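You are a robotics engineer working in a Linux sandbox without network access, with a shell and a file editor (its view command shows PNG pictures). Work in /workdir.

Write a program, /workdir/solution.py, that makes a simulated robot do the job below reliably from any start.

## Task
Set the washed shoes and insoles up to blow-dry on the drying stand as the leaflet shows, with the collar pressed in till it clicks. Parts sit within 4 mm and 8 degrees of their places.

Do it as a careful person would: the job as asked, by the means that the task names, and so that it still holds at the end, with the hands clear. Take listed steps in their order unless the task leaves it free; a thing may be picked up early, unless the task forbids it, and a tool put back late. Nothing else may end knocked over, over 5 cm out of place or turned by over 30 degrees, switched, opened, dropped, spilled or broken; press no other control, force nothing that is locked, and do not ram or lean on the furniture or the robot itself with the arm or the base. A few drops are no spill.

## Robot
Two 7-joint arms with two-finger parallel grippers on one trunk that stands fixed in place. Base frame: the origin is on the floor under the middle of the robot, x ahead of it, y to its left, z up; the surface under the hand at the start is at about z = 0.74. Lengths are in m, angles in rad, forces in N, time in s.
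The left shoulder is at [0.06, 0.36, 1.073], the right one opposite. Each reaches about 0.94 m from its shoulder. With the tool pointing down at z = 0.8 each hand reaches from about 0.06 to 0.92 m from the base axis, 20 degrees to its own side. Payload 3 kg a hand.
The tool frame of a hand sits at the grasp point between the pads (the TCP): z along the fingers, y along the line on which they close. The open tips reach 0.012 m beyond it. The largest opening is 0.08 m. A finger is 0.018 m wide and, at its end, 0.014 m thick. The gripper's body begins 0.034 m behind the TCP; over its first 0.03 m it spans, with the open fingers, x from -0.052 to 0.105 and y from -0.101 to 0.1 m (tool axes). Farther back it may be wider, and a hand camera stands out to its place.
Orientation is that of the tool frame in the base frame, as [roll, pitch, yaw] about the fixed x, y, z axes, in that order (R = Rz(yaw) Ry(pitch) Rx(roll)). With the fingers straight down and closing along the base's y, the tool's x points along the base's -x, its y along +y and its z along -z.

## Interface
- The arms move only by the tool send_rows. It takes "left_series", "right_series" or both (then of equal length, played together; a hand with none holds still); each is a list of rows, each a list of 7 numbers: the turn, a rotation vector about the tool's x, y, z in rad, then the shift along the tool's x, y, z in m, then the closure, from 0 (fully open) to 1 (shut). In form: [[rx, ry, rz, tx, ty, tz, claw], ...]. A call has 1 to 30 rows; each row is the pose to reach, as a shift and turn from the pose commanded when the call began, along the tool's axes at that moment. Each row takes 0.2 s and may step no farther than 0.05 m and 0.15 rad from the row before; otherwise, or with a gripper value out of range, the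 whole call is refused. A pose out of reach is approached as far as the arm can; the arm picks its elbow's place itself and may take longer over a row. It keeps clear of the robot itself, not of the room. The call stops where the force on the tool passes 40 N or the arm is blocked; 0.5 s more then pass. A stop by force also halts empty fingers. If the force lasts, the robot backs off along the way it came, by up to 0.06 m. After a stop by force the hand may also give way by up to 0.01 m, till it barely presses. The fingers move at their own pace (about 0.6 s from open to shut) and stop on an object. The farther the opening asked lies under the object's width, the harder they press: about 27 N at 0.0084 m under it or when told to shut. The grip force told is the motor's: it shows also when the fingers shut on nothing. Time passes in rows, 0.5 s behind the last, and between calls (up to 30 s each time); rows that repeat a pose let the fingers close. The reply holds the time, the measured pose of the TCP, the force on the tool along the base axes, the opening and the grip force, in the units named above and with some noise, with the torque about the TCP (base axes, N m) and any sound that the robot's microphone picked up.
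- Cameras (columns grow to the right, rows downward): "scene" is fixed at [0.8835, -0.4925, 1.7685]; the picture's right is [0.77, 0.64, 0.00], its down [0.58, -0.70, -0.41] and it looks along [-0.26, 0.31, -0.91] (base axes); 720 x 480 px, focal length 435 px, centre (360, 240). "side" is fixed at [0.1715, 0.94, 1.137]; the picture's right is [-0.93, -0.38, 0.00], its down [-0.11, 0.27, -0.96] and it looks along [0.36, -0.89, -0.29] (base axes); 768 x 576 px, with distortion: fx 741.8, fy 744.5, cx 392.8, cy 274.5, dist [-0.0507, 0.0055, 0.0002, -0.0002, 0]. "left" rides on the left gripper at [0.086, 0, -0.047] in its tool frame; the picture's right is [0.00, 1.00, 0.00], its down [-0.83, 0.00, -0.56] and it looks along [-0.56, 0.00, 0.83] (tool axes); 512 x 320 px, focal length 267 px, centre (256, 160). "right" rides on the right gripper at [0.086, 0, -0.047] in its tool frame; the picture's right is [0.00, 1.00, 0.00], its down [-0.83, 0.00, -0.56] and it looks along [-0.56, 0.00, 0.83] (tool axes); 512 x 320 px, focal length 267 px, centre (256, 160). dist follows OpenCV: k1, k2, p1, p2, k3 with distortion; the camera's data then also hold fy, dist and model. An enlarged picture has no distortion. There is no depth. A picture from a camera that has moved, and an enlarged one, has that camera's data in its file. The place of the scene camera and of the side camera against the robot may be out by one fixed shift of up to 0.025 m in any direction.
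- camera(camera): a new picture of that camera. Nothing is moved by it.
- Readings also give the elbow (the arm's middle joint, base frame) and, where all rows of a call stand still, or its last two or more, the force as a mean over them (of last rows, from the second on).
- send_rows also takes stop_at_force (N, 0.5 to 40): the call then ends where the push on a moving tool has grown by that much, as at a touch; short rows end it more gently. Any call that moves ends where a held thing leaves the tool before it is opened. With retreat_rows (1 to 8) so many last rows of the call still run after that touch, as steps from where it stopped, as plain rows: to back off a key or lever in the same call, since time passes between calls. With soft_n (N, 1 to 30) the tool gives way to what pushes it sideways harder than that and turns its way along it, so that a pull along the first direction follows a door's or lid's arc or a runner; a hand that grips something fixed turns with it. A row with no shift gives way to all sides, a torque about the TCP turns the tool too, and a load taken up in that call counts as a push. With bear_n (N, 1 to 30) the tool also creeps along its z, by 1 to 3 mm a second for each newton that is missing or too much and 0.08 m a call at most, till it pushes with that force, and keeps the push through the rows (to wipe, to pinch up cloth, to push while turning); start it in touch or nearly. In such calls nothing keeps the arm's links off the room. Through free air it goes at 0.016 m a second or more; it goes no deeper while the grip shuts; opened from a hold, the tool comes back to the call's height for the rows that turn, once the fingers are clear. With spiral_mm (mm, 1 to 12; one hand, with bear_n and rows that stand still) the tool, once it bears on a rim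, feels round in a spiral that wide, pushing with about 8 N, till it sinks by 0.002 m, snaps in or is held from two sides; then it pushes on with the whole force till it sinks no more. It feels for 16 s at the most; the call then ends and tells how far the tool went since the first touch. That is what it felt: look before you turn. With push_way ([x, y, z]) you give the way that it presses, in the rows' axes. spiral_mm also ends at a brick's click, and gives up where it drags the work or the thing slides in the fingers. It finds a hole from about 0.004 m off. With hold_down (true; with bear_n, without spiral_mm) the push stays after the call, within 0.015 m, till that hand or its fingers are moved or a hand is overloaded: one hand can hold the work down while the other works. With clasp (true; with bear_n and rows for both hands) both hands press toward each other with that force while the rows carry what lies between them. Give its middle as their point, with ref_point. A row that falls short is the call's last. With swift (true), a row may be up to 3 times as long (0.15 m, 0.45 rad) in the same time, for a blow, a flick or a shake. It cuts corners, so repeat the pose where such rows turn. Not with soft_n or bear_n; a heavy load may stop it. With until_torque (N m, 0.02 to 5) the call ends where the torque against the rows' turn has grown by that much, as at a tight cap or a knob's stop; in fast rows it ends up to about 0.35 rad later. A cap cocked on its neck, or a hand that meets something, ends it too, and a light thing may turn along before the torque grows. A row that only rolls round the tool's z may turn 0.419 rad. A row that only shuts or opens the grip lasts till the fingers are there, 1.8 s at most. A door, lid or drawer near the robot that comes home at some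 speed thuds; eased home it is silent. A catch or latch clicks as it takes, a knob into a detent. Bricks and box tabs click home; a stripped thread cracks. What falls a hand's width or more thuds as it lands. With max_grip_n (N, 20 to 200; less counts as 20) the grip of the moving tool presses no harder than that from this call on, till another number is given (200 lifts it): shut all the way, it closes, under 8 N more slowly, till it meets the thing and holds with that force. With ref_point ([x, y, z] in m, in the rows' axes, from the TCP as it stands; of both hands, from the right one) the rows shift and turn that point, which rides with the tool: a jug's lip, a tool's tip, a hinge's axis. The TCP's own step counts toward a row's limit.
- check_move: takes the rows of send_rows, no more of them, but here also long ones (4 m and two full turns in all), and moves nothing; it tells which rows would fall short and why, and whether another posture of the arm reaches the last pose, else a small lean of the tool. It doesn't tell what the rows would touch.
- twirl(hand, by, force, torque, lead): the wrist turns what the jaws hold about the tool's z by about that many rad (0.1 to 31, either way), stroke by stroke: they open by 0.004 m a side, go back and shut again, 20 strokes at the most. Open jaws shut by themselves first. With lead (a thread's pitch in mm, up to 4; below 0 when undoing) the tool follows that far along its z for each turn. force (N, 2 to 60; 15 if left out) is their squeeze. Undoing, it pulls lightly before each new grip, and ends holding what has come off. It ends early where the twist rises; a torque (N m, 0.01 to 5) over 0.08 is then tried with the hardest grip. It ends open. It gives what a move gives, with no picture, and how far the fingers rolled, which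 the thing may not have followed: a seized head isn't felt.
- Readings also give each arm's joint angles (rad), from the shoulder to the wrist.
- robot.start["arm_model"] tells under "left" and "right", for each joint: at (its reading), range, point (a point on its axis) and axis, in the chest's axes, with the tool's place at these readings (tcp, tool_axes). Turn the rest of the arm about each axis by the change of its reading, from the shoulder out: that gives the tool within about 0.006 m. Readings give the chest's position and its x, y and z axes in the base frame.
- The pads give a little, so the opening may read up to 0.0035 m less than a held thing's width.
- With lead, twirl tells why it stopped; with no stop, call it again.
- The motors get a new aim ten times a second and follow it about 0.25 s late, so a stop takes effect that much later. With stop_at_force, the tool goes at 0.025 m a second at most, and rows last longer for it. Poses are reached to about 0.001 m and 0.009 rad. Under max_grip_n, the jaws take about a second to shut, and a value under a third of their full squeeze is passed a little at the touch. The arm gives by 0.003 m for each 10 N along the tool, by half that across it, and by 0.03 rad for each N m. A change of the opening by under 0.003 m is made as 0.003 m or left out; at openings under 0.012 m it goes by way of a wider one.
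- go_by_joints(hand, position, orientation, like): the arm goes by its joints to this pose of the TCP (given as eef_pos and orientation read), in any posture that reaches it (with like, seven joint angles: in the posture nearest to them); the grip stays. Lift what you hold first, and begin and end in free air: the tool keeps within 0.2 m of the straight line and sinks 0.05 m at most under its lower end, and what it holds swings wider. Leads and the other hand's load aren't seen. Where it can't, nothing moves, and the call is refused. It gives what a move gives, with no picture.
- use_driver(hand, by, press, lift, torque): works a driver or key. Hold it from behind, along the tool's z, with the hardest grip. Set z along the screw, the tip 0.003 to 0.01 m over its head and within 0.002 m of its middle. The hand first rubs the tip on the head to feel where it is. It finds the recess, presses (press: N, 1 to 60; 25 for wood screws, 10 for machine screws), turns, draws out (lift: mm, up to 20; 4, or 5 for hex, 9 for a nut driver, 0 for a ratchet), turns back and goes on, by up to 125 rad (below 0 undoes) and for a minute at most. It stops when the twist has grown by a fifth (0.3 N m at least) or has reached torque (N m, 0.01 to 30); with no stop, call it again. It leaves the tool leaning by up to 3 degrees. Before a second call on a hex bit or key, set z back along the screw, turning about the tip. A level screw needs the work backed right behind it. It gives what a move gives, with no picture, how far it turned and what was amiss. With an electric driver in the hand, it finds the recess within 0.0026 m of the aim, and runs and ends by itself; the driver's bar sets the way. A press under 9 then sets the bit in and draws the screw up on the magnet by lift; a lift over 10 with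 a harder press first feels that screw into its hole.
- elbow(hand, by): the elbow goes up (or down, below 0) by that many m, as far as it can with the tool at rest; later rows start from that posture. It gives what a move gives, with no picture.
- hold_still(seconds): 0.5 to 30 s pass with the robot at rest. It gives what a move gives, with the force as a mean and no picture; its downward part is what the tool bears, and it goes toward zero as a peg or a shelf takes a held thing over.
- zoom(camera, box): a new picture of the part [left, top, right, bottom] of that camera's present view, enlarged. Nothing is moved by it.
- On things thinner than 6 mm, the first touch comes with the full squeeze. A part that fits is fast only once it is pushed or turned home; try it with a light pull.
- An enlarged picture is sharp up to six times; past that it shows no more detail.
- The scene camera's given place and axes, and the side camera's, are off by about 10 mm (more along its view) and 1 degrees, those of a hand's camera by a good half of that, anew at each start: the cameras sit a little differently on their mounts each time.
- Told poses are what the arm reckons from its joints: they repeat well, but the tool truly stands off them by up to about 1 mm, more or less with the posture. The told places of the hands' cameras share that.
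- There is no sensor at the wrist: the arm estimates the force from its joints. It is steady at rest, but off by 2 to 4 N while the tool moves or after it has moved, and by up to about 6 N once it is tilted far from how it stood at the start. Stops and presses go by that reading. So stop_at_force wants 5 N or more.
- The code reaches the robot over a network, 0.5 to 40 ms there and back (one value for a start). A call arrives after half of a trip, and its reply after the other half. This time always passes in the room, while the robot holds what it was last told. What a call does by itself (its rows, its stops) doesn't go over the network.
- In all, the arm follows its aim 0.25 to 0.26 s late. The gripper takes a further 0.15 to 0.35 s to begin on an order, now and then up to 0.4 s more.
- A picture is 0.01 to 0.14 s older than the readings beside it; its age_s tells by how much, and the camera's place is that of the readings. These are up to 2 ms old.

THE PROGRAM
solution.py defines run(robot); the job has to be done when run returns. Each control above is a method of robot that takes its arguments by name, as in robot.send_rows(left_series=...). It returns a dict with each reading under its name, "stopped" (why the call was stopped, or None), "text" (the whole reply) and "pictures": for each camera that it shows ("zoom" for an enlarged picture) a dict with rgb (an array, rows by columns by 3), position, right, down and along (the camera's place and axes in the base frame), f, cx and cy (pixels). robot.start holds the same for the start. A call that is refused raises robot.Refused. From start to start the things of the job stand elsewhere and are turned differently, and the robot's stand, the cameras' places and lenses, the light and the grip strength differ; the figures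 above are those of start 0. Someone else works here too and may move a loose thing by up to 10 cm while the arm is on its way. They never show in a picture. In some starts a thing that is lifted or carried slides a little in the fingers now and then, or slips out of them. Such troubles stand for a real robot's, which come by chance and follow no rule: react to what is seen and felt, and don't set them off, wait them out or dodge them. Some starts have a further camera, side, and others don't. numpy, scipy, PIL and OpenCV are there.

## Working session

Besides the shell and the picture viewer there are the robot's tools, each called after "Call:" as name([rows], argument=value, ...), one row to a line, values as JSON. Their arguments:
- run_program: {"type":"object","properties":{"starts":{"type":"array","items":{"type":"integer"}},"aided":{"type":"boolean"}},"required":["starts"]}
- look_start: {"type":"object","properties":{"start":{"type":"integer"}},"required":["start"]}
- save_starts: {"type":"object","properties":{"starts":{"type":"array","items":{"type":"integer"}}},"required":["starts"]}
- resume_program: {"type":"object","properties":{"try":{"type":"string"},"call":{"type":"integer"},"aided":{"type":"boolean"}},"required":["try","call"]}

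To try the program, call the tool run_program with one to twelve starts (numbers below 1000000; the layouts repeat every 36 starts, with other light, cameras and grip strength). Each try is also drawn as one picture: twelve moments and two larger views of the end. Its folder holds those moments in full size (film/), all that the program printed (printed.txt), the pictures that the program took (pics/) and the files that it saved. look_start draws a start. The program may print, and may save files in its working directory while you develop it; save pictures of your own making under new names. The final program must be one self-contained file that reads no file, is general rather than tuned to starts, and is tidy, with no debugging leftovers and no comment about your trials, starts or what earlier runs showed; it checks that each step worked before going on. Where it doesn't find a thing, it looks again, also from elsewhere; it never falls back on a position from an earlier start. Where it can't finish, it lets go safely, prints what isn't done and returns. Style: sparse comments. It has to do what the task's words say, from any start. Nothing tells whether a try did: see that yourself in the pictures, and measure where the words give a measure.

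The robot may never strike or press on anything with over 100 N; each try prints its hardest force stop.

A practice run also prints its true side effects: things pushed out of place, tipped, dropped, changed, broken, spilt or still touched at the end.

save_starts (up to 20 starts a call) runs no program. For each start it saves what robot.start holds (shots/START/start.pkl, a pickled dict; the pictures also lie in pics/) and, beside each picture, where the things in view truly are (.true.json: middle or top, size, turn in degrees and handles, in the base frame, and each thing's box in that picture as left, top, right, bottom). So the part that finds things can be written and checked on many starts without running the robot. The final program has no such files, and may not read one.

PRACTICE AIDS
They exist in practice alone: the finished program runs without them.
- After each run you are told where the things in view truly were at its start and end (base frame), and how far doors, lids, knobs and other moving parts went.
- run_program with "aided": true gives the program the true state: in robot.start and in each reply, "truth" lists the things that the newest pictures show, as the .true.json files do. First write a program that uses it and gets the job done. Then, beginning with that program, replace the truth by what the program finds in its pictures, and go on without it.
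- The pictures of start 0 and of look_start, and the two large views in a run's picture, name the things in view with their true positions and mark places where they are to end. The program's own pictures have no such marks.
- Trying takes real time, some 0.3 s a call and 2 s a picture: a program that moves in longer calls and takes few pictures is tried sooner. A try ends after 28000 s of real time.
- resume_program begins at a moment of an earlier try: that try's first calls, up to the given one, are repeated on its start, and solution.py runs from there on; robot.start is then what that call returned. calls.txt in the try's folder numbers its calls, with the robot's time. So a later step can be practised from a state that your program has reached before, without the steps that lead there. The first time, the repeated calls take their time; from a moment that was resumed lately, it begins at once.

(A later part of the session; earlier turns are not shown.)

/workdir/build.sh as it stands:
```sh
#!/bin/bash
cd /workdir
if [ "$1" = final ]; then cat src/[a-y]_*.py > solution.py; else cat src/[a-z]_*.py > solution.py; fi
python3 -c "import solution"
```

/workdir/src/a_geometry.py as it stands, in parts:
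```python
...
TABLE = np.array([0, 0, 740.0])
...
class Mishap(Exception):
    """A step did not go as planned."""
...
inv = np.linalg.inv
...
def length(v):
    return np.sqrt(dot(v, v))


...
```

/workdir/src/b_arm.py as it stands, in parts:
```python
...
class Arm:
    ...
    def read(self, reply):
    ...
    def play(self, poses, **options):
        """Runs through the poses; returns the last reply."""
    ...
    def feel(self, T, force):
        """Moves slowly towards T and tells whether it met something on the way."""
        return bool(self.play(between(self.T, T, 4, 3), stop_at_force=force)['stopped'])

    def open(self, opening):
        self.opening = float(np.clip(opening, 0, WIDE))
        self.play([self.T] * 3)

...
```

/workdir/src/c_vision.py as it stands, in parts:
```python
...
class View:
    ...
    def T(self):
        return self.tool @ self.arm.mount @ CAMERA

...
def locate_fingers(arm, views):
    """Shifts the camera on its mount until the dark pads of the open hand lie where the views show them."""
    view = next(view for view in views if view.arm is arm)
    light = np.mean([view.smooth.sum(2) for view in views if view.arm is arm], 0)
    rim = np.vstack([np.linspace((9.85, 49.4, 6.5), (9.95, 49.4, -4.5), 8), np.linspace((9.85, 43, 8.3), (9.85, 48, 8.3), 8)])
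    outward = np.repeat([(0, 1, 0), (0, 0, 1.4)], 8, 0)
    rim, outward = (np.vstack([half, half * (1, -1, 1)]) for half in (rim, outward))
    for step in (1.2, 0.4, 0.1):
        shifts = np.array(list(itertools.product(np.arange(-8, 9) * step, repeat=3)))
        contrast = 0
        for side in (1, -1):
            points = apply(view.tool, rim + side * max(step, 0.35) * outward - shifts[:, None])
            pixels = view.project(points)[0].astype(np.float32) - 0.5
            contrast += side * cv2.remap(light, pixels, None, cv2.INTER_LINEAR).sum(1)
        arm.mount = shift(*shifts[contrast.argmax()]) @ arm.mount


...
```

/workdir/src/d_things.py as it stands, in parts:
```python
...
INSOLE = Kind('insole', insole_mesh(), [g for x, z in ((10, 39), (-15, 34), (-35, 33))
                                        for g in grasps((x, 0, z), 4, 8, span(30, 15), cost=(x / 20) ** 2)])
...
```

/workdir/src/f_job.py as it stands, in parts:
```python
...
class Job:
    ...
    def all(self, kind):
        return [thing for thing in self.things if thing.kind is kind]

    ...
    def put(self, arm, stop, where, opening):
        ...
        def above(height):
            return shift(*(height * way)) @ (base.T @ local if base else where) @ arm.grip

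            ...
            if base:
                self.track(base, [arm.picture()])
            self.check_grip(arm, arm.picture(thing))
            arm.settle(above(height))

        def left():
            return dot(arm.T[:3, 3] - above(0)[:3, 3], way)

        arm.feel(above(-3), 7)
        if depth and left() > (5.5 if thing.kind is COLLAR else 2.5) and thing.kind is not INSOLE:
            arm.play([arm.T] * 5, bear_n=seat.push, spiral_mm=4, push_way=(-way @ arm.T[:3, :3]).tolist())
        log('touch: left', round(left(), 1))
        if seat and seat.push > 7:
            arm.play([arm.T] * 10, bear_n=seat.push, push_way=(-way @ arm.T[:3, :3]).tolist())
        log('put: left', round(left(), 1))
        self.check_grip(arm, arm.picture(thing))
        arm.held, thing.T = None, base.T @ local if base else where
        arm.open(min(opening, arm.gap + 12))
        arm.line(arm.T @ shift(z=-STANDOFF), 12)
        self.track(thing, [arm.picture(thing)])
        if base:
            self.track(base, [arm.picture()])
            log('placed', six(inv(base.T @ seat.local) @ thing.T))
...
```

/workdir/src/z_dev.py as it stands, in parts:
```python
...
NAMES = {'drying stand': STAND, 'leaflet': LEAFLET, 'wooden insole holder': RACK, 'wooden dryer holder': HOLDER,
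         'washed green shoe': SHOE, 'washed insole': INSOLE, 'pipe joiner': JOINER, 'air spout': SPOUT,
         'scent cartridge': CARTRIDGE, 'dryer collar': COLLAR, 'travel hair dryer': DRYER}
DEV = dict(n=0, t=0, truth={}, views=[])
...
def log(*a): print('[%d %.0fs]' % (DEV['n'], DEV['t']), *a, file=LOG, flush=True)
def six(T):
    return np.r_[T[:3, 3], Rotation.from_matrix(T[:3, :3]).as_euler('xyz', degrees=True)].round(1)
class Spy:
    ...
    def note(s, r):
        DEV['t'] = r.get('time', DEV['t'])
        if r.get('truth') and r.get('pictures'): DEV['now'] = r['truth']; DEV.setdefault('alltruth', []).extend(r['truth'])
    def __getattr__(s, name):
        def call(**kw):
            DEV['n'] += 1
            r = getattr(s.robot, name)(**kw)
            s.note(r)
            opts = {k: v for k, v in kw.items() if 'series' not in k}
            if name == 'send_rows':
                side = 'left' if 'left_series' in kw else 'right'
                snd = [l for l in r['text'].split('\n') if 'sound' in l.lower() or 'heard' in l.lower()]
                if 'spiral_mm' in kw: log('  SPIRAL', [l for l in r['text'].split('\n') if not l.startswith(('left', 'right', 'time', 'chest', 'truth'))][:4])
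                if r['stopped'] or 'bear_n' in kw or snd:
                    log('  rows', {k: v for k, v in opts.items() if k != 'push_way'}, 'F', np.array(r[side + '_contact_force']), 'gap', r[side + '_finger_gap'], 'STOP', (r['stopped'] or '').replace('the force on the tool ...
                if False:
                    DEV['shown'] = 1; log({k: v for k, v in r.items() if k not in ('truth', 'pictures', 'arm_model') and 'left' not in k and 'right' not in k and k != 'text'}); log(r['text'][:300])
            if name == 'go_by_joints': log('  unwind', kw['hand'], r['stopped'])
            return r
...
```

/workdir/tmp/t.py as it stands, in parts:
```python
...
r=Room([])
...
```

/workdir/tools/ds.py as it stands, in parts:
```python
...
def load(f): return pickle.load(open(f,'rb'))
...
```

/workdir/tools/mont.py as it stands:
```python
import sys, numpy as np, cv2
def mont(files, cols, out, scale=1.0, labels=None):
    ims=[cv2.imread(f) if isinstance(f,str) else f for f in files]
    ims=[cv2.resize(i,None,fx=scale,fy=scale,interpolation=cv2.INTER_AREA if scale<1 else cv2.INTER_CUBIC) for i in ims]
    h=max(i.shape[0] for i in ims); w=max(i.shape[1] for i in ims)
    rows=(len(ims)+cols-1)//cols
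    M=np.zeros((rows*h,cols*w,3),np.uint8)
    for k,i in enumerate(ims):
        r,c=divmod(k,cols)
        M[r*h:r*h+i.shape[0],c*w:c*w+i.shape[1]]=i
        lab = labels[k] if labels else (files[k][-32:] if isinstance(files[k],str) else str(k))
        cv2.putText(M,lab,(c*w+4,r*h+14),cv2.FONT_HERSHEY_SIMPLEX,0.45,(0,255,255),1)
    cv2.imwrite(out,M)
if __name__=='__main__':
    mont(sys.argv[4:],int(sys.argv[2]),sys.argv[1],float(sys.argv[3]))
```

```bash
cd /workdir; f=runs/014_start8/log.txt; grep -E "mounts" $f | cut -c1-250;  grep -E "grip|placed|left " $f | grep -vE "open|TAKE|rows" | awk 'NR<=64' | cut -c1-110; sed -n '/plan cartridge/,$p' $f | cut -c1-400
```

```text
[32 62s] mounts {'left': array([ 5.6 , -0.85, -3.98, -0.5 , -0.09, -0.16]), 'right': array([  9.49,   1.78, -12.11,   0.09,   0.07,  -0.24])} cpu 0.2
[32 62s] mounts {'left': array([ 5.6 , -0.86, -3.89, -0.65,  0.01, -0.2 ]), 'right': array([  9.49,   1.66, -11.91,   0.03,   0.07,  -0.29])} cpu 1.8
[43 79s]  grip shoe q 0.95 delta [ 0.1 -0.3 -0.1 -0.5  1.7  0.7]
[47 85s]  grip shoe q 0.85 delta [ 0.3 -0.6  0.3 -0.7  1.7  0.9]
[52 88s]  grip shoe q 0.90 delta [-1.4 -0.7 -1.4 -0.6  1.8  0.9]
[56 92s] touch: left 3.0
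[56 92s] put: left 3.0
[57 92s]  grip shoe q 0.93 delta [-0.7 -0.5  0.3 -0.9  2.7  0.8]
[61 96s] placed [-0.4  0.6 -0.  -0.   0.   0.6]
[72 111s]  grip shoe q 0.99 delta [ 0.6 -0.7 -2.4  0.2 -0.2 -0.4]
[76 117s]  grip shoe q 0.98 delta [ 0.7 -0.8 -3.1 -0.1 -1.  -0.3]
[81 120s]  grip shoe q 0.96 delta [ 0.8 -0.9 -3.5  0.  -1.2 -0.3]
[85 124s] touch: left 4.8
[85 124s] put: left 4.8
[86 124s]  grip shoe q 0.94 delta [ 0.6 -0.7 -2.7  0.4 -0.  -0.4]
[90 128s] placed [ 0.8  0.5 -0.  -0.  -0.  -0.2]
[101 145s]  grip insole q 0.99 delta [ 0.  -0.2  0.   0.   0.  -0. ]
[105 152s]  grip insole q 0.99 delta [ 0.  -0.1  0.  -0.   0.  -0. ]
[110 155s]  grip insole q 0.96 delta [ 0.  -0.1  0.  -0.   0.   0. ]
[114 161s] touch: left 0.8
[114 161s] put: left 0.8
[115 161s]  grip insole q 1.00 delta [ 0.  -0.1  0.  -0.   0.  -0. ]
[119 164s] placed [-0.2 -0.9  0.1 -5.1 -0.  -0.2]
[127 176s]  grip insole q 1.00 delta [-0.  -0.1 -0.  -0.   0.  -0. ]
[131 182s]  grip insole q 0.99 delta [-0.  -0.1 -0.   0.   0.  -0. ]
[136 185s]  grip insole q 0.99 delta [-0.  -0.1 -0.   0.   0.  -0. ]
[140 191s] touch: left -0.6
[140 191s] put: left -0.6
[141 191s]  grip insole q 0.94 delta [ 0.  -0.2 -0.   0.   0.  -0. ]
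[145 194s] placed [-0.8  0.4  0.1  5.4  0.   0.5]
[156 210s]  grip joiner q 0.68 delta [ 0.3 -0.  -0.7  0.1  1.7 -0. ]
[160 213s]  grip joiner q 0.77 delta [ 1.8  0.1 -1.8  0.  -0.2  0. ]
[165 216s]  grip joiner q 0.83 delta [ 1.6  0.  -1.7  0.1  0.1  0. ]
[169 222s] touch: left 1.5
[170 224s] put: left 1.4
[171 224s]  grip joiner q 0.82 delta [ 1.8 -0.1 -1.8 -0.  -0.2 -0. ]
[175 228s] placed [ -0.7   0.7  -0.    0.    0.  120. ]
[186 241s]  grip joiner q 0.71 delta [ 0.2 -0.  -1.4  0.   0.8 -0. ]
[190 246s]  grip joiner q 0.85 delta [ 1.   0.  -2.   0.1 -0.1 -0. ]
[195 250s]  grip joiner q 0.89 delta [ 0.9  0.  -1.9  0.1  0.1 -0. ]
[199 255s] touch: left 1.8
[200 257s] put: left 1.7
[201 257s]  grip joiner q 0.87 delta [ 1.1 -0.  -2.  -0.  -0.2 -0. ]
[205 262s] placed [ -0.7   0.4  -0.   -0.    0.  135. ]
[216 274s]  grip spout q 0.93 delta [ 0.2  0.1 -0.9 -0.1  0.5 -0. ]
[220 280s]  grip spout q 0.96 delta [ 0.4  0.  -0.3 -0.   0.6  0. ]
[225 284s]  grip spout q 0.98 delta [ 0.5 -0.  -0.5 -0.1  0.5  0.1]
[230 306s]   SPIRAL ['the left tool went since the first touch: [0.0024, 0.002, 0.0002]']
[230 306s] touch: left 0.2
[231 309s] put: left 0.2
[232 309s]  grip spout q 1.00 delta [ 0.9  0.  -0.9 -0.1 -1.8 -0.2]
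[236 313s] placed [-2.9 -2.2 -0.  -0.   0.   2.5]
[247 326s]  grip spout q 0.78 delta [ 0.9 -0.1 -1.2 -0.3  0.2 -0. ]
[252 337s]  grip spout q 0.77 delta [ 0.6  0.  -0.7 -0.2  1.7  0.1]
[257 340s]  grip spout q 0.79 delta [ 0.9 -0.  -1.3 -0.5  0.2  0.1]
[261 345s] touch: left 1.7
[262 348s] put: left 1.3
[263 348s]  grip spout q 0.79 delta [ 0.4 -0.  -0.4 -0.3  2.4  0. ]
[267 352s] placed [ 0.1  0.4 -0.   0.  -0.  -0.3]
[279 372s]  grip cartridge q 0.91 delta [ 0.9  0.1 -0.9 -0.3  0.2  0.1]
[283 379s]  grip cartridge q 0.98 delta [ 1.2  0.  -1.1 -0.2 -0.3 -0. ]
[288 382s]  grip cartridge q 0.99 delta [ 1.4  0.  -1.3 -0.2 -0.1  0. ]
[292 388s] touch: left 1.5
[292 388s] put: left 1.5
[293 388s]  grip cartridge q 0.00 delta [ 0. -0.  0.  0.  0.  0.]
[297 391s] placed [-0.1  0.2  0.   0.  -0.  -0.3]
[267 352s] plan cartridge 24.1 1
[268 357s] TAKE right cartridge grasp [ 0.  0. 22.  0.  0.  0.] opening 21.8 tool [ 559.5 -238.5   22.     0.    -0.    56.6]
[270 363s]  fit cartridge 1 q 0.99 [ 560.3 -239.1    0.    -0.     0.  -124.2] moved 1.0 0.8
[272 364s]  fit cartridge 1 q 0.99 [ 560.5 -239.     0.    -0.     0.  -124.2] moved 0.2 0.0
[278 372s]   open right 0 -> gap 5.1 F [-0.9  0.1  1.5] q [ 0.02  0.53  0.18  2.3  -0.27  0.34 -0.55]
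[279 372s]  grip cartridge q 0.91 delta [ 0.9  0.1 -0.9 -0.3  0.2  0.1]
[280 373s] PUT [ 421.2  127.2   18.     0.     0.  -178.6] tool [ 420.2  127.2   39.1   -0.3   -0.2 -178.5] F [-1.3 -0.9 -2.6]
[282 379s]  fit stand 1 q 0.74 [ 553.8  127.7   -0.     0.     0.  -179.6] moved 2.8 1.0
[283 379s]  grip cartridge q 0.98 delta [ 1.2  0.  -1.1 -0.2 -0.3 -0. ]
[287 382s]  fit stand 1 q 0.94 [ 554.7  129.3   -0.     0.     0.  -178.9] moved 1.9 0.6
[288 382s]  grip cartridge q 0.99 delta [ 1.4  0.  -1.3 -0.2 -0.1  0. ]
[292 388s]   rows {'stop_at_force': 7} F [0.9 0.  0.9] gap 0.0051 STOP stopped in row 9 (right hand): FORCE []
[292 388s] touch: left 1.5
[292 388s] put: left 1.5
[293 388s]  grip cartridge q 0.00 delta [ 0. -0.  0.  0.  0.  0.]
[294 389s]   open right 12.8 -> gap 13.2 F [0.9 0.  0.8] q [ 0.35  0.75  0.57  1.95 -0.67  0.63 -1.8 ]
[296 391s]  fit cartridge 1 q 0.00 [ 422.7  126.8   18.     0.     0.  -178.9] moved 0.0 0.0
[297 391s]  fit stand 1 q 0.97 [ 554.6  130.3   -0.     0.     0.  -178.6] moved 0.9 0.3
[297 391s] placed [-0.1  0.2  0.   0.  -0.  -0.3]
[297 391s] plan collar 12.3 1
[297 391s] TAKE right collar grasp [ 0.  0. 30.  0.  0.  0.] opening 74 tool [ 672.6 -370.7   30.     0.     0.    50. ]
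[299 398s]  fit collar 1 q 0.93 [ 673.2 -370.6    0.     0.     0.   -40. ] moved 0.6 0.0
[301 399s]  fit collar 1 q 0.91 [ 673.1 -370.7   -0.     0.     0.   -40. ] moved 0.1 0.0
[307 407s]   open right 0 -> gap 55.6 F [-0.1 -1.   1.3] q [-0.17  0.68  0.15  1.94 -0.18  0.54 -0.77]
[308 407s]  grip collar q 0.88 delta [ 0.7  0.  -1.1  0.1 -0.1 -0. ]
[309 409s] PUT [422.6 127.   34.   -0.   -0.   16.4] tool [423.3 127.2  62.9   0.1   0.1  16.4] F [-1.6  1.1 -1.9]
[311 414s]  fit stand 1 q 0.75 [ 553.9  129.7   -0.     0.     0.  -178.6] moved 0.9 0.0
[312 414s]  grip collar q 0.98 delta [ 0.8 -0.  -1.1  0.1 -0.1 -0. ]
[316 417s]  fit stand 1 q 0.73 [ 553.8  129.5   -0.    -0.     0.  -178.6] moved 0.2 0.0
[317 417s]  grip collar q 0.98 delta [ 0.8 -0.  -1.1  0.1  0.  -0. ]
[321 422s]   rows {'stop_at_force': 7} F [-2.  -0.7  2.5] gap 0.0556 STOP stopped in row 4 (right hand): FORCE []
[321 422s] touch: left 2.0
[322 424s]   rows {'bear_n': 25} F [-6.9 -8.7 23.7] gap 0.0556 STOP  ['heard: snap']
[322 424s] put: left 0.9
[323 424s]  grip collar q 0.97 delta [ 0.9 -0.  -1.1  0.1  0.3 -0. ]
[324 426s]   open right 67.6 -> gap 67.5 F [-0.8 -0.7  1.5] q [ 0.72  0.6   0.2   1.99 -0.21  0.57  0.79]
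[326 428s]  fit collar 1 q 0.98 [421.7 126.5  34.   -0.   -0.   16.4] moved 0.3 0.0
[327 428s]  fit stand 1 q 0.85 [ 553.7  129.7   -0.    -0.     0.  -178.6] moved 0.2 0.0
[327 428s] placed [   0.    -0.1    0.    -0.     0.  -165. ]
[327 428s] plan dryer 12.2 1
[327 428s] TAKE right dryer grasp [   0.    0.  112.    0.    0. -180.] opening 76.4 tool [ 738.2 -155.9  121.7   -0.5   -2.7   78.2]
[329 432s]  fit dryer 1 q 0.86 [ 740.7 -152.1    9.8    0.5    2.7 -101.9] moved 1.2 0.1
[331 433s]  fit dryer 1 q 0.83 [ 740.7 -152.4    9.8    0.5    2.7 -101.9] moved 0.3 0.0
[337 442s]   open right 0 -> gap 55.4 F [-1.7  0.2  2.6] q [ 0.06  0.74  0.27  1.57 -0.19  0.84 -0.98]
[338 442s]  grip dryer q 0.87 delta [-0.1  0.   0.1 -0.  -1.  -0. ]
[339 444s] PUT [ 421.7  126.5   46.    -0.     0.  -178.6] tool [421.6 126.4 158.1  -0.    1.    1.4] F [ 0.2  0.6 -4.6]
[341 448s]  fit stand 1 q 0.84 [ 554.   129.8   -0.    -0.     0.  -178.7] moved 0.3 0.1
[342 448s]  grip dryer q 0.87 delta [ 0.1  0.1  0.2 -0.1 -0.5 -0. ]
[346 451s]  fit stand 1 q 0.87 [ 553.8  129.9   -0.    -0.     0.  -178.6] moved 0.2 0.1
[347 451s]  grip dryer q 0.87 delta [ 0.1  0.1  0.1 -0.1 -0.6 -0. ]
[351 457s]   rows {'stop_at_force': 7} F [-1.3  0.  -0.9] gap 0.0554 STOP stopped in row 10 (right hand): FORCE []
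[351 457s] touch: left 2.1
[352 459s]   rows {'bear_n': 8} F [-2.5 -1.4  5.3] gap 0.0554 STOP  []
[352 459s] put: left 1.9
[353 459s]  grip dryer q 0.88 delta [ 0.1  0.   0.2 -0.1 -0.5 -0.1]
[354 461s]   open right 67.4 -> gap 67.5 F [-0.9 -0.1  2. ] q [ 0.61  0.42  0.33  1.99 -0.18  0.77  1.03]
[356 463s]  fit dryer 1 q 0.87 [ 418.7  127.4   46.    -0.     0.  -179.3] moved 3.3 0.7
[357 463s]  fit stand 1 q 0.85 [ 553.8  129.9   -0.    -0.     0.  -178.6] moved 0.1 0.0
[357 463s] placed [ 3.1 -0.9  0.   0.  -0.  -0.7]
```

```bash
cd /workdir; python3 - <<'E'
import pickle
V=pickle.load(open('runs/014_start8/views.pkl','rb'))
last={}
for v in V:
    if v['n']<170: continue
    s=[(t['name'][:6],t['centre'],t['yaw'],t['tilt']) for t in v['truth'] if t['name'] in('air spout','pipe joiner','travel hair dryer') and t['centre'][1]>0]
    print(v['n'],s)
E
sed -n '/plan spout/,/plan cartridge/p' runs/014_start8/log.txt | cut -c1-200 | head -24; python3 tools/mont.py tmp/a.png 3 1.1 runs/014_start8/fit_{224_stand,225_spout,232_spout,235_spout,266_spout,356_dryer}.jpg
```

```text
171 [('pipe j', [0.488, 0.084, 0.789], 135.0, 0)]
174 [('pipe j', [0.488, 0.084, 0.789], 136.0, 0)]
175 [('pipe j', [0.488, 0.084, 0.789], 136.0, 0)]
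177 [('pipe j', [0.488, 0.084, 0.789], 136.0, 0)]
179 [('pipe j', [0.488, 0.084, 0.789], 136.0, 0)]
186 [('pipe j', [0.488, 0.084, 0.789], 136.0, 0)]
189 [('pipe j', [0.488, 0.084, 0.789], 136.0, 0), ('pipe j', [0.485, 0.173, 0.846], 151.0, 1)]
190 [('pipe j', [0.488, 0.084, 0.789], 136.0, 0), ('pipe j', [0.486, 0.173, 0.846], 151.0, 1)]
194 [('pipe j', [0.488, 0.084, 0.789], 136.0, 0), ('pipe j', [0.486, 0.172, 0.823], 151.0, 0)]
195 [('pipe j', [0.488, 0.084, 0.789], 136.0, 0), ('pipe j', [0.486, 0.172, 0.823], 151.0, 0)]
201 [('pipe j', [0.488, 0.084, 0.789], 136.0, 0), ('pipe j', [0.486, 0.172, 0.789], 151.0, 0)]
204 [('pipe j', [0.488, 0.084, 0.789], 136.0, 0), ('pipe j', [0.486, 0.172, 0.789], 151.0, 0)]
205 [('pipe j', [0.488, 0.084, 0.789], 136.0, 0), ('pipe j', [0.486, 0.172, 0.789], 151.0, 0)]
207 [('pipe j', [0.488, 0.084, 0.789], 136.0, 0), ('pipe j', [0.486, 0.172, 0.789], 151.0, 0)]
209 [('pipe j', [0.488, 0.084, 0.789], 136.0, 0), ('pipe j', [0.486, 0.172, 0.789], 151.0, 0)]
216 [('pipe j', [0.488, 0.084, 0.789], 136.0, 0), ('pipe j', [0.486, 0.172, 0.789], 151.0, 0)]
219 [('pipe j', [0.488, 0.084, 0.789], 136.0, 0), ('pipe j', [0.486, 0.172, 0.789], 151.0, 0), ('air sp', [0.523, 0.085, 0.883], -179.0, 1)]
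220 [('pipe j', [0.488, 0.084, 0.789], 136.0, 0), ('pipe j', [0.486, 0.172, 0.789], 151.0, 0), ('air sp', [0.523, 0.085, 0.883], -179.0, 1)]
224 [('pipe j', [0.488, 0.084, 0.789], 136.0, 0), ('pipe j', [0.486, 0.172, 0.789], 151.0, 0), ('air sp', [0.524, 0.086, 0.86], -179.0, 1)]
225 [('pipe j', [0.488, 0.084, 0.789], 136.0, 0), ('pipe j', [0.486, 0.172, 0.789], 151.0, 0), ('air sp', [0.524, 0.086, 0.86], -179.0, 1)]
232 [('pipe j', [0.488, 0.085, 0.789], 150.0, 2), ('pipe j', [0.486, 0.172, 0.789], 151.0, 0), ('air sp', [0.527, 0.088, 0.823], -176.0, 2)]
235 [('pipe j', [0.488, 0.085, 0.789], 150.0, 2), ('pipe j', [0.486, 0.172, 0.789], 151.0, 0), ('air sp', [0.527, 0.088, 0.822], -176.0, 4)]
236 [('pipe j', [0.488, 0.085, 0.789], 150.0, 2), ('pipe j', [0.486, 0.172, 0.789], 151.0, 0), ('air sp', [0.527, 0.088, 0.822], -176.0, 4)]
238 [('pipe j', [0.488, 0.085, 0.789], 150.0, 2), ('pipe j', [0.486, 0.172, 0.789], 151.0, 0), ('air sp', [0.527, 0.088, 0.822], -176.0, 4)]
240 [('pipe j', [0.488, 0.085, 0.789], 150.0, 2), ('pipe j', [0.486, 0.172, 0.789], 151.0, 0), ('air sp', [0.527, 0.088, 0.822], -176.0, 4)]
247 [('pipe j', [0.488, 0.085, 0.789], 150.0, 2), ('pipe j', [0.486, 0.172, 0.789], 151.0, 0), ('air sp', [0.527, 0.088, 0.822], -176.0, 4)]
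251 [('pipe j', [0.488, 0.085, 0.789], 150.0, 2), ('air sp', [0.525, 0.174, 0.881], -179.0, 0), ('pipe j', [0.486, 0.172, 0.789], 151.0, 0), ('air sp', [0.527, 0.088, 0.822], -176.0, 4)]
252 [('pipe j', [0.488, 0.085, 0.789], 150.0, 2), ('air sp', [0.526, 0.174, 0.881], -179.0, 0), ('pipe j', [0.486, 0.172, 0.789], 151.0, 0), ('air sp', [0.527, 0.088, 0.822], -176.0, 4)]
256 [('pipe j', [0.488, 0.085, 0.789], 150.0, 2), ('air sp', [0.524, 0.173, 0.86], -179.0, 1), ('pipe j', [0.486, 0.172, 0.789], 151.0, 0), ('air sp', [0.527, 0.088, 0.822], -176.0, 4)]
257 [('pipe j', [0.488, 0.085, 0.789], 150.0, 2), ('air sp', [0.524, 0.173, 0.86], -179.0, 1), ('pipe j', [0.486, 0.172, 0.789], 151.0, 0), ('air sp', [0.527, 0.088, 0.822], -176.0, 4)]
263 [('pipe j', [0.488, 0.085, 0.789], 150.0, 2), ('air sp', [0.524, 0.173, 0.824], -179.0, 0), ('pipe j', [0.486, 0.172, 0.789], 149.0, 0), ('air sp', [0.527, 0.088, 0.822], -176.0, 4)]
266 [('pipe j', [0.488, 0.085, 0.789], 149.0, 2), ('air sp', [0.526, 0.173, 0.822], -179.0, 4), ('pipe j', [0.486, 0.172, 0.789], 148.0, 3), ('air sp', [0.527, 0.088, 0.822], -176.0, 4)]
267 [('pipe j', [0.488, 0.085, 0.789], 149.0, 2), ('air sp', [0.526, 0.173, 0.822], -179.0, 4), ('pipe j', [0.486, 0.172, 0.789], 148.0, 3), ('air sp', [0.527, 0.088, 0.822], -176.0, 4)]
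270 [('pipe j', [0.488, 0.085, 0.789], 149.0, 2), ('air sp', [0.526, 0.173, 0.822], -179.0, 4), ('pipe j', [0.486, 0.172, 0.789], 148.0, 3), ('air sp', [0.527, 0.088, 0.822], -176.0, 4)]
272 [('pipe j', [0.488, 0.085, 0.789], 149.0, 2), ('air sp', [0.526, 0.173, 0.822], -179.0, 4), ('pipe j', [0.486, 0.172, 0.789], 148.0, 3), ('air sp', [0.527, 0.088, 0.822], -176.0, 4)]
279 [('pipe j', [0.488, 0.085, 0.789], 149.0, 2), ('air sp', [0.526, 0.173, 0.822], -179.0, 4), ('pipe j', [0.486, 0.172, 0.789], 148.0, 3), ('air sp', [0.527, 0.088, 0.822], -176.0, 4)]
282 [('pipe j', [0.488, 0.085, 0.789], 149.0, 2), ('air sp', [0.526, 0.173, 0.822], -179.0, 4), ('pipe j', [0.486, 0.172, 0.789], 148.0, 3), ('air sp', [0.527, 0.088, 0.822], -176.0, 4)]
283 [('pipe j', [0.488, 0.085, 0.789], 149.0, 2), ('air sp', [0.526, 0.173, 0.822], -179.0, 4), ('pipe j', [0.486, 0.172, 0.789], 148.0, 3), ('air sp', [0.527, 0.088, 0.822], -176.0, 4)]
287 [('pipe j', [0.488, 0.085, 0.789], 149.0, 2), ('air sp', [0.526, 0.173, 0.822], -179.0, 4), ('pipe j', [0.486, 0.172, 0.789], 148.0, 3), ('air sp', [0.527, 0.088, 0.822], -176.0, 4)]
288 [('pipe j', [0.488, 0.085, 0.789], 149.0, 2), ('air sp', [0.526, 0.173, 0.822], -179.0, 4), ('pipe j', [0.486, 0.172, 0.789], 148.0, 3), ('air sp', [0.527, 0.088, 0.822], -176.0, 4)]
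293 [('pipe j', [0.488, 0.085, 0.789], 149.0, 2), ('air sp', [0.526, 0.173, 0.822], -179.0, 4), ('pipe j', [0.486, 0.172, 0.789], 148.0, 3), ('air sp', [0.527, 0.088, 0.822], -176.0, 4)]
296 [('pipe j', [0.488, 0.085, 0.789], 149.0, 2), ('air sp', [0.526, 0.173, 0.822], -179.0, 4), ('pipe j', [0.486, 0.172, 0.789], 148.0, 3), ('air sp', [0.527, 0.088, 0.822], -176.0, 4)]
297 [('pipe j', [0.488, 0.085, 0.789], 149.0, 2), ('air sp', [0.526, 0.173, 0.822], -179.0, 4), ('pipe j', [0.486, 0.172, 0.789], 148.0, 3), ('air sp', [0.527, 0.088, 0.822], -176.0, 4)]
299 [('pipe j', [0.488, 0.085, 0.789], 149.0, 2), ('air sp', [0.526, 0.173, 0.822], -179.0, 4), ('pipe j', [0.486, 0.172, 0.789], 148.0, 3), ('air sp', [0.527, 0.088, 0.822], -176.0, 4)]
301 [('pipe j', [0.488, 0.085, 0.789], 149.0, 2), ('air sp', [0.526, 0.173, 0.822], -179.0, 4), ('pipe j', [0.486, 0.172, 0.789], 148.0, 3), ('air sp', [0.527, 0.088, 0.822], -176.0, 4)]
308 [('pipe j', [0.488, 0.085, 0.789], 149.0, 2), ('air sp', [0.526, 0.173, 0.822], -179.0, 4), ('pipe j', [0.486, 0.172, 0.789], 148.0, 3), ('air sp', [0.527, 0.088, 0.822], -176.0, 4)]
311 [('pipe j', [0.488, 0.085, 0.789], 149.0, 2), ('air sp', [0.526, 0.173, 0.822], -179.0, 4), ('pipe j', [0.486, 0.172, 0.789], 148.0, 3), ('air sp', [0.527, 0.088, 0.822], -176.0, 4)]
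312 [('pipe j', [0.488, 0.085, 0.789], 149.0, 2), ('air sp', [0.526, 0.173, 0.822], -179.0, 4), ('pipe j', [0.486, 0.172, 0.789], 148.0, 3), ('air sp', [0.527, 0.088, 0.822], -176.0, 4)]
316 [('pipe j', [0.488, 0.085, 0.789], 149.0, 2), ('air sp', [0.526, 0.173, 0.822], -179.0, 4), ('pipe j', [0.486, 0.172, 0.789], 148.0, 3), ('air sp', [0.527, 0.088, 0.822], -176.0, 4)]
317 [('pipe j', [0.488, 0.085, 0.789], 149.0, 2), ('air sp', [0.526, 0.173, 0.822], -179.0, 4), ('pipe j', [0.486, 0.172, 0.789], 148.0, 3), ('air sp', [0.527, 0.088, 0.822], -176.0, 4)]
323 [('pipe j', [0.488, 0.085, 0.789], 149.0, 2), ('air sp', [0.526, 0.173, 0.822], -179.0, 4), ('pipe j', [0.486, 0.173, 0.789], 148.0, 3), ('air sp', [0.527, 0.088, 0.822], -176.0, 4)]
326 [('pipe j', [0.488, 0.085, 0.789], 149.0, 2), ('air sp', [0.526, 0.173, 0.822], -180.0, 4), ('pipe j', [0.486, 0.173, 0.789], 148.0, 3), ('air sp', [0.527, 0.088, 0.822], -177.0, 4)]
327 [('pipe j', [0.488, 0.085, 0.789], 149.0, 2), ('air sp', [0.526, 0.173, 0.822], -180.0, 4), ('pipe j', [0.486, 0.173, 0.789], 148.0, 3), ('air sp', [0.527, 0.088, 0.822], -177.0, 4)]
329 [('pipe j', [0.488, 0.085, 0.789], 149.0, 2), ('air sp', [0.526, 0.173, 0.822], -180.0, 4), ('pipe j', [0.486, 0.173, 0.789], 148.0, 3), ('air sp', [0.527, 0.088, 0.822], -177.0, 4)]
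331 [('pipe j', [0.488, 0.085, 0.789], 149.0, 2), ('air sp', [0.526, 0.173, 0.822], -180.0, 4), ('pipe j', [0.486, 0.173, 0.789], 148.0, 3), ('air sp', [0.527, 0.088, 0.822], -177.0, 4)]
338 [('pipe j', [0.488, 0.085, 0.789], 149.0, 2), ('air sp', [0.526, 0.173, 0.822], -180.0, 4), ('pipe j', [0.486, 0.173, 0.789], 148.0, 3), ('air sp', [0.527, 0.088, 0.822], -177.0, 4)]
341 [('pipe j', [0.488, 0.085, 0.789], 149.0, 2), ('air sp', [0.526, 0.173, 0.822], -180.0, 4), ('pipe j', [0.486, 0.173, 0.789], 148.0, 3), ('air sp', [0.527, 0.088, 0.822], -177.0, 4), ('travel', [0.38, 0.127, 0.917], -179.0, 1)]
342 [('pipe j', [0.488, 0.085, 0.789], 149.0, 2), ('air sp', [0.526, 0.173, 0.822], -180.0, 4), ('pipe j', [0.486, 0.173, 0.789], 148.0, 3), ('air sp', [0.527, 0.088, 0.822], -177.0, 4), ('travel', [0.381, 0.127, 0.916], -179.0, 1)]
346 [('pipe j', [0.488, 0.085, 0.789], 149.0, 2), ('air sp', [0.526, 0.173, 0.822], -180.0, 4), ('pipe j', [0.486, 0.173, 0.789], 148.0, 3), ('air sp', [0.527, 0.088, 0.822], -177.0, 4), ('travel', [0.381, 0.127, 0.895], -179.0, 1)]
347 [('pipe j', [0.488, 0.085, 0.789], 149.0, 2), ('air sp', [0.526, 0.173, 0.822], -180.0, 4), ('pipe j', [0.486, 0.173, 0.789], 148.0, 3), ('air sp', [0.527, 0.088, 0.822], -177.0, 4), ('travel', [0.381, 0.127, 0.895], -179.0, 1)]
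353 [('pipe j', [0.488, 0.085, 0.789], 149.0, 2), ('air sp', [0.526, 0.173, 0.822], -180.0, 4), ('pipe j', [0.486, 0.173, 0.789], 148.0, 3), ('air sp', [0.527, 0.087, 0.822], -177.0, 4), ('travel', [0.381, 0.127, 0.857], -179.0, 1)]
356 [('pipe j', [0.488, 0.085, 0.789], 149.0, 2), ('air sp', [0.526, 0.173, 0.822], -180.0, 4), ('pipe j', [0.486, 0.173, 0.789], 148.0, 3), ('air sp', [0.527, 0.087, 0.822], -177.0, 4), ('travel', [0.378, 0.127, 0.855], -179.0, 2)]
357 [('pipe j', [0.488, 0.085, 0.789], 149.0, 2), ('air sp', [0.526, 0.173, 0.822], -180.0, 4), ('pipe j', [0.486, 0.173, 0.789], 148.0, 3), ('air sp', [0.527, 0.087, 0.822], -177.0, 4), ('travel', [0.378, 0.127, 0.855], -179.0, 2)]
[205 262s] plan spout 12.2 1
[205 262s] TAKE left spout grasp [17.  0. 47.  0.  0.  0.] opening 40 tool [ 597.  -117.5   47.     0.     0.   -55.4]
[207 265s]  fit spout 1 q 0.95 [ 587.5 -102.    -0.     0.     0.   -55.4] moved 1.6 0.0
[209 266s]  fit spout 1 q 0.94 [ 587.3 -102.    -0.     0.     0.   -55.4] moved 0.3 0.1
[215 274s]   open left 0 -> gap 20.5 F [-1.4  0.1 -0.4] q [ 0.39  0.96  0.43  1.44 -0.47  0.85  0.01]
[216 274s]  grip spout q 0.93 delta [ 0.2  0.1 -0.9 -0.1  0.5 -0. ]
[217 275s] PUT [ 524.2   86.1   56.     0.     0.  -178.6] tool [ 507.    85.8  102.1   -0.1   -0.5 -178.6] F [ 0.5  0.2 -0.3]
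[219 280s]  fit stand 1 q 0.90 [ 555.1  130.9   -0.     0.     0.  -178.5] moved 1.5 0.1
[220 280s]  grip spout q 0.96 delta [ 0.4  0.  -0.3 -0.   0.6  0. ]
[224 284s]  fit stand 1 q 0.88 [ 554.8  130.5   -0.     0.     0.  -178.6] moved 0.5 0.1
[225 284s]  grip spout q 0.98 delta [ 0.5 -0.  -0.5 -0.1  0.5  0.1]
[229 288s]   rows {'stop_at_force': 7} F [-1.   0.9  0.4] gap 0.0205 STOP stopped in row 3 (left hand): FORCE []
[230 306s]   SPIRAL ['the left tool went since the first touch: [0.0024, 0.002, 0.0002]']
[230 306s]   rows {'bear_n': 10, 'spiral_mm': 4} F [-1.5 -0.7  8.7] gap 0.0205 STOP  []
[230 306s] touch: left 0.2
[231 309s]   rows {'bear_n': 10} F [-1.5 -1.1  8.4] gap 0.0205 STOP  []
[231 309s] put: left 0.2
[232 309s]  grip spout q 1.00 delta [ 0.9  0.  -0.9 -0.1 -1.8 -0.2]
[233 311s]   open left 32.5 -> gap 32.4 F [-1.1 -0.3  1.1] q [-0.39  0.54  0.89  2.26 -0.7   0.65 -2.06]
[235 313s]  fit spout 1 q 0.97 [ 528.4   88.1   56.     0.     0.  -176.1] moved 3.8 2.5
[236 313s]  fit stand 1 q 0.86 [ 554.9  130.6   -0.     0.     0.  -178.6] moved 0.2 0.0
[236 313s] placed [-2.9 -2.2 -0.  -0.   0.   2.5]
[236 313s] plan spout 12.3 1
[236 313s] TAKE left spout grasp [  17.    0.   47.    0.    0. -180.] opening 40 tool [ 466.9 -229.8   47.    -0.     0.   169. ]
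```

View /workdir/tmp/a.png

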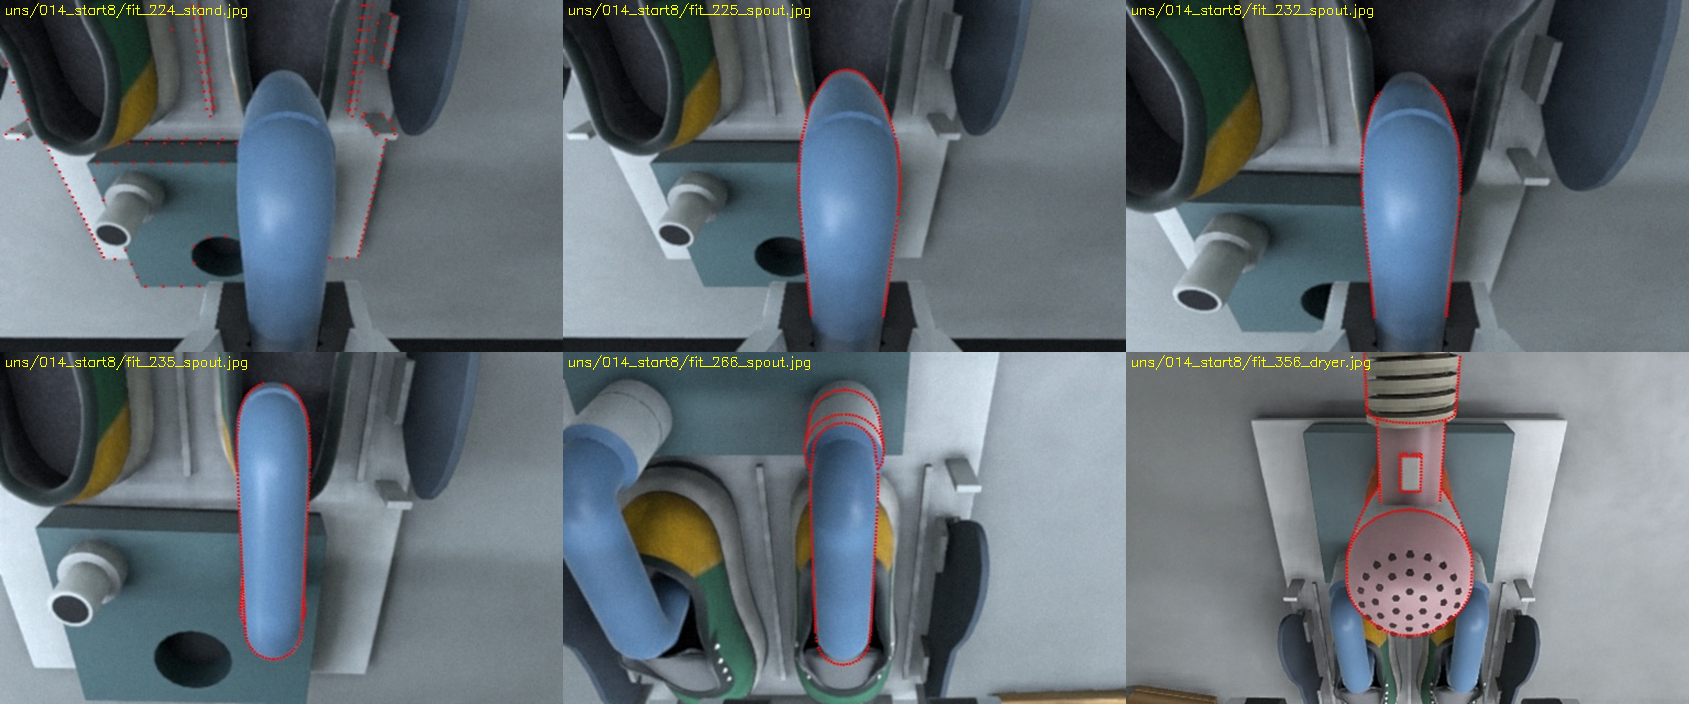

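```bash
cd /workdir; python3 - <<'E'
p='src/c_vision.py'; s=open(p).read()
s=s.replace("rim = np.vstack([np.linspace((9.85, 49.4, 6.5), (9.95, 49.4, -4.5), 8), np.linspace((9.85, 43, 8.3), (9.85, 48, 8.3), 8)])","rim = np.vstack([np.linspace((9, 49.4, 7.6), (9.1, 49.4, -3.4), 8), np.linspace((9, 43, 9.4), (9, 48, 9.4), 8)])")
s=s.replace('''    for step in (1.2, 0.4, 0.1):
        shifts = np.array(list(itertools.product(np.arange(-8, 9) * step, repeat=3)))
''','''    for step, count in ((1.4, 15), (0.4, 6), (0.1, 6)):
        shifts = np.array(list(itertools.product(np.arange(-count, count + 1) * step, repeat=3)))
''')
open(p,'w').write(s)
p='src/f_job.py'; s=open(p).read()
a=s.index("        arm.feel(above(-3), 7)"); b=s.index("        log('put: left'")
s=s[:a]+'''        def bear(force, **options):
            return arm.play([arm.T] * 8, bear_n=force, push_way=(-way @ arm.T[:3, :3]).tolist(), **options)

        arm.feel(above(-3), 7)
        log('touch: left', round(left(), 1))
        if depth and left() > 5:
            bear(9, soft_n=5)
            log('bear: left', round(left(), 1), 'off', six(inv(above(left())) @ arm.T))
        if depth and left() > 5 and thing.kind is not INSOLE:
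            bear(9, spiral_mm=3)
            log('spiral: left', round(left(), 1), 'off', six(inv(above(left())) @ arm.T))
        if depth and left() > 8:
            raise Mishap(f'the {thing.kind.name} does not go in')
        if seat and seat.push > 7:
            bear(seat.push)
'''+s[b:]
open(p,'w').write(s)
p='src/z_dev.py'; s=open(p).read()
s=s.replace("if False:","if snd: log([k for k in r if not k.startswith(('left','right'))])\n                if False:")
s=s.replace("""        if r.get('truth') and r.get('pictures'): DEV['now'] = r['truth']; DEV.setdefault('alltruth', []).extend(r['truth'])""",
"""        if r.get('truth') and r.get('pictures'):
            job = DEV.get('job')
            for t in r['truth']:
                c = np.array(t['centre']) * 1000 - TABLE
                mine = [length(th.middle - c) for th in job.all(NAMES.get(t['name']))] if job else []
                key = (t['name'], tuple(c.round(-1)))
                if mine and min(mine) > 8 and key not in DEV['truth']:
                    DEV['truth'][key] = 1; log('TRUTH off', t['name'], round(min(mine), 1), c, t['yaw'], t['tilt'])
            DEV['now'] = r['truth']; DEV.setdefault('alltruth', []).extend(r['truth'])""")
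open(p,'w').write(s)
E
./build.sh
```

```text
(no output)
```

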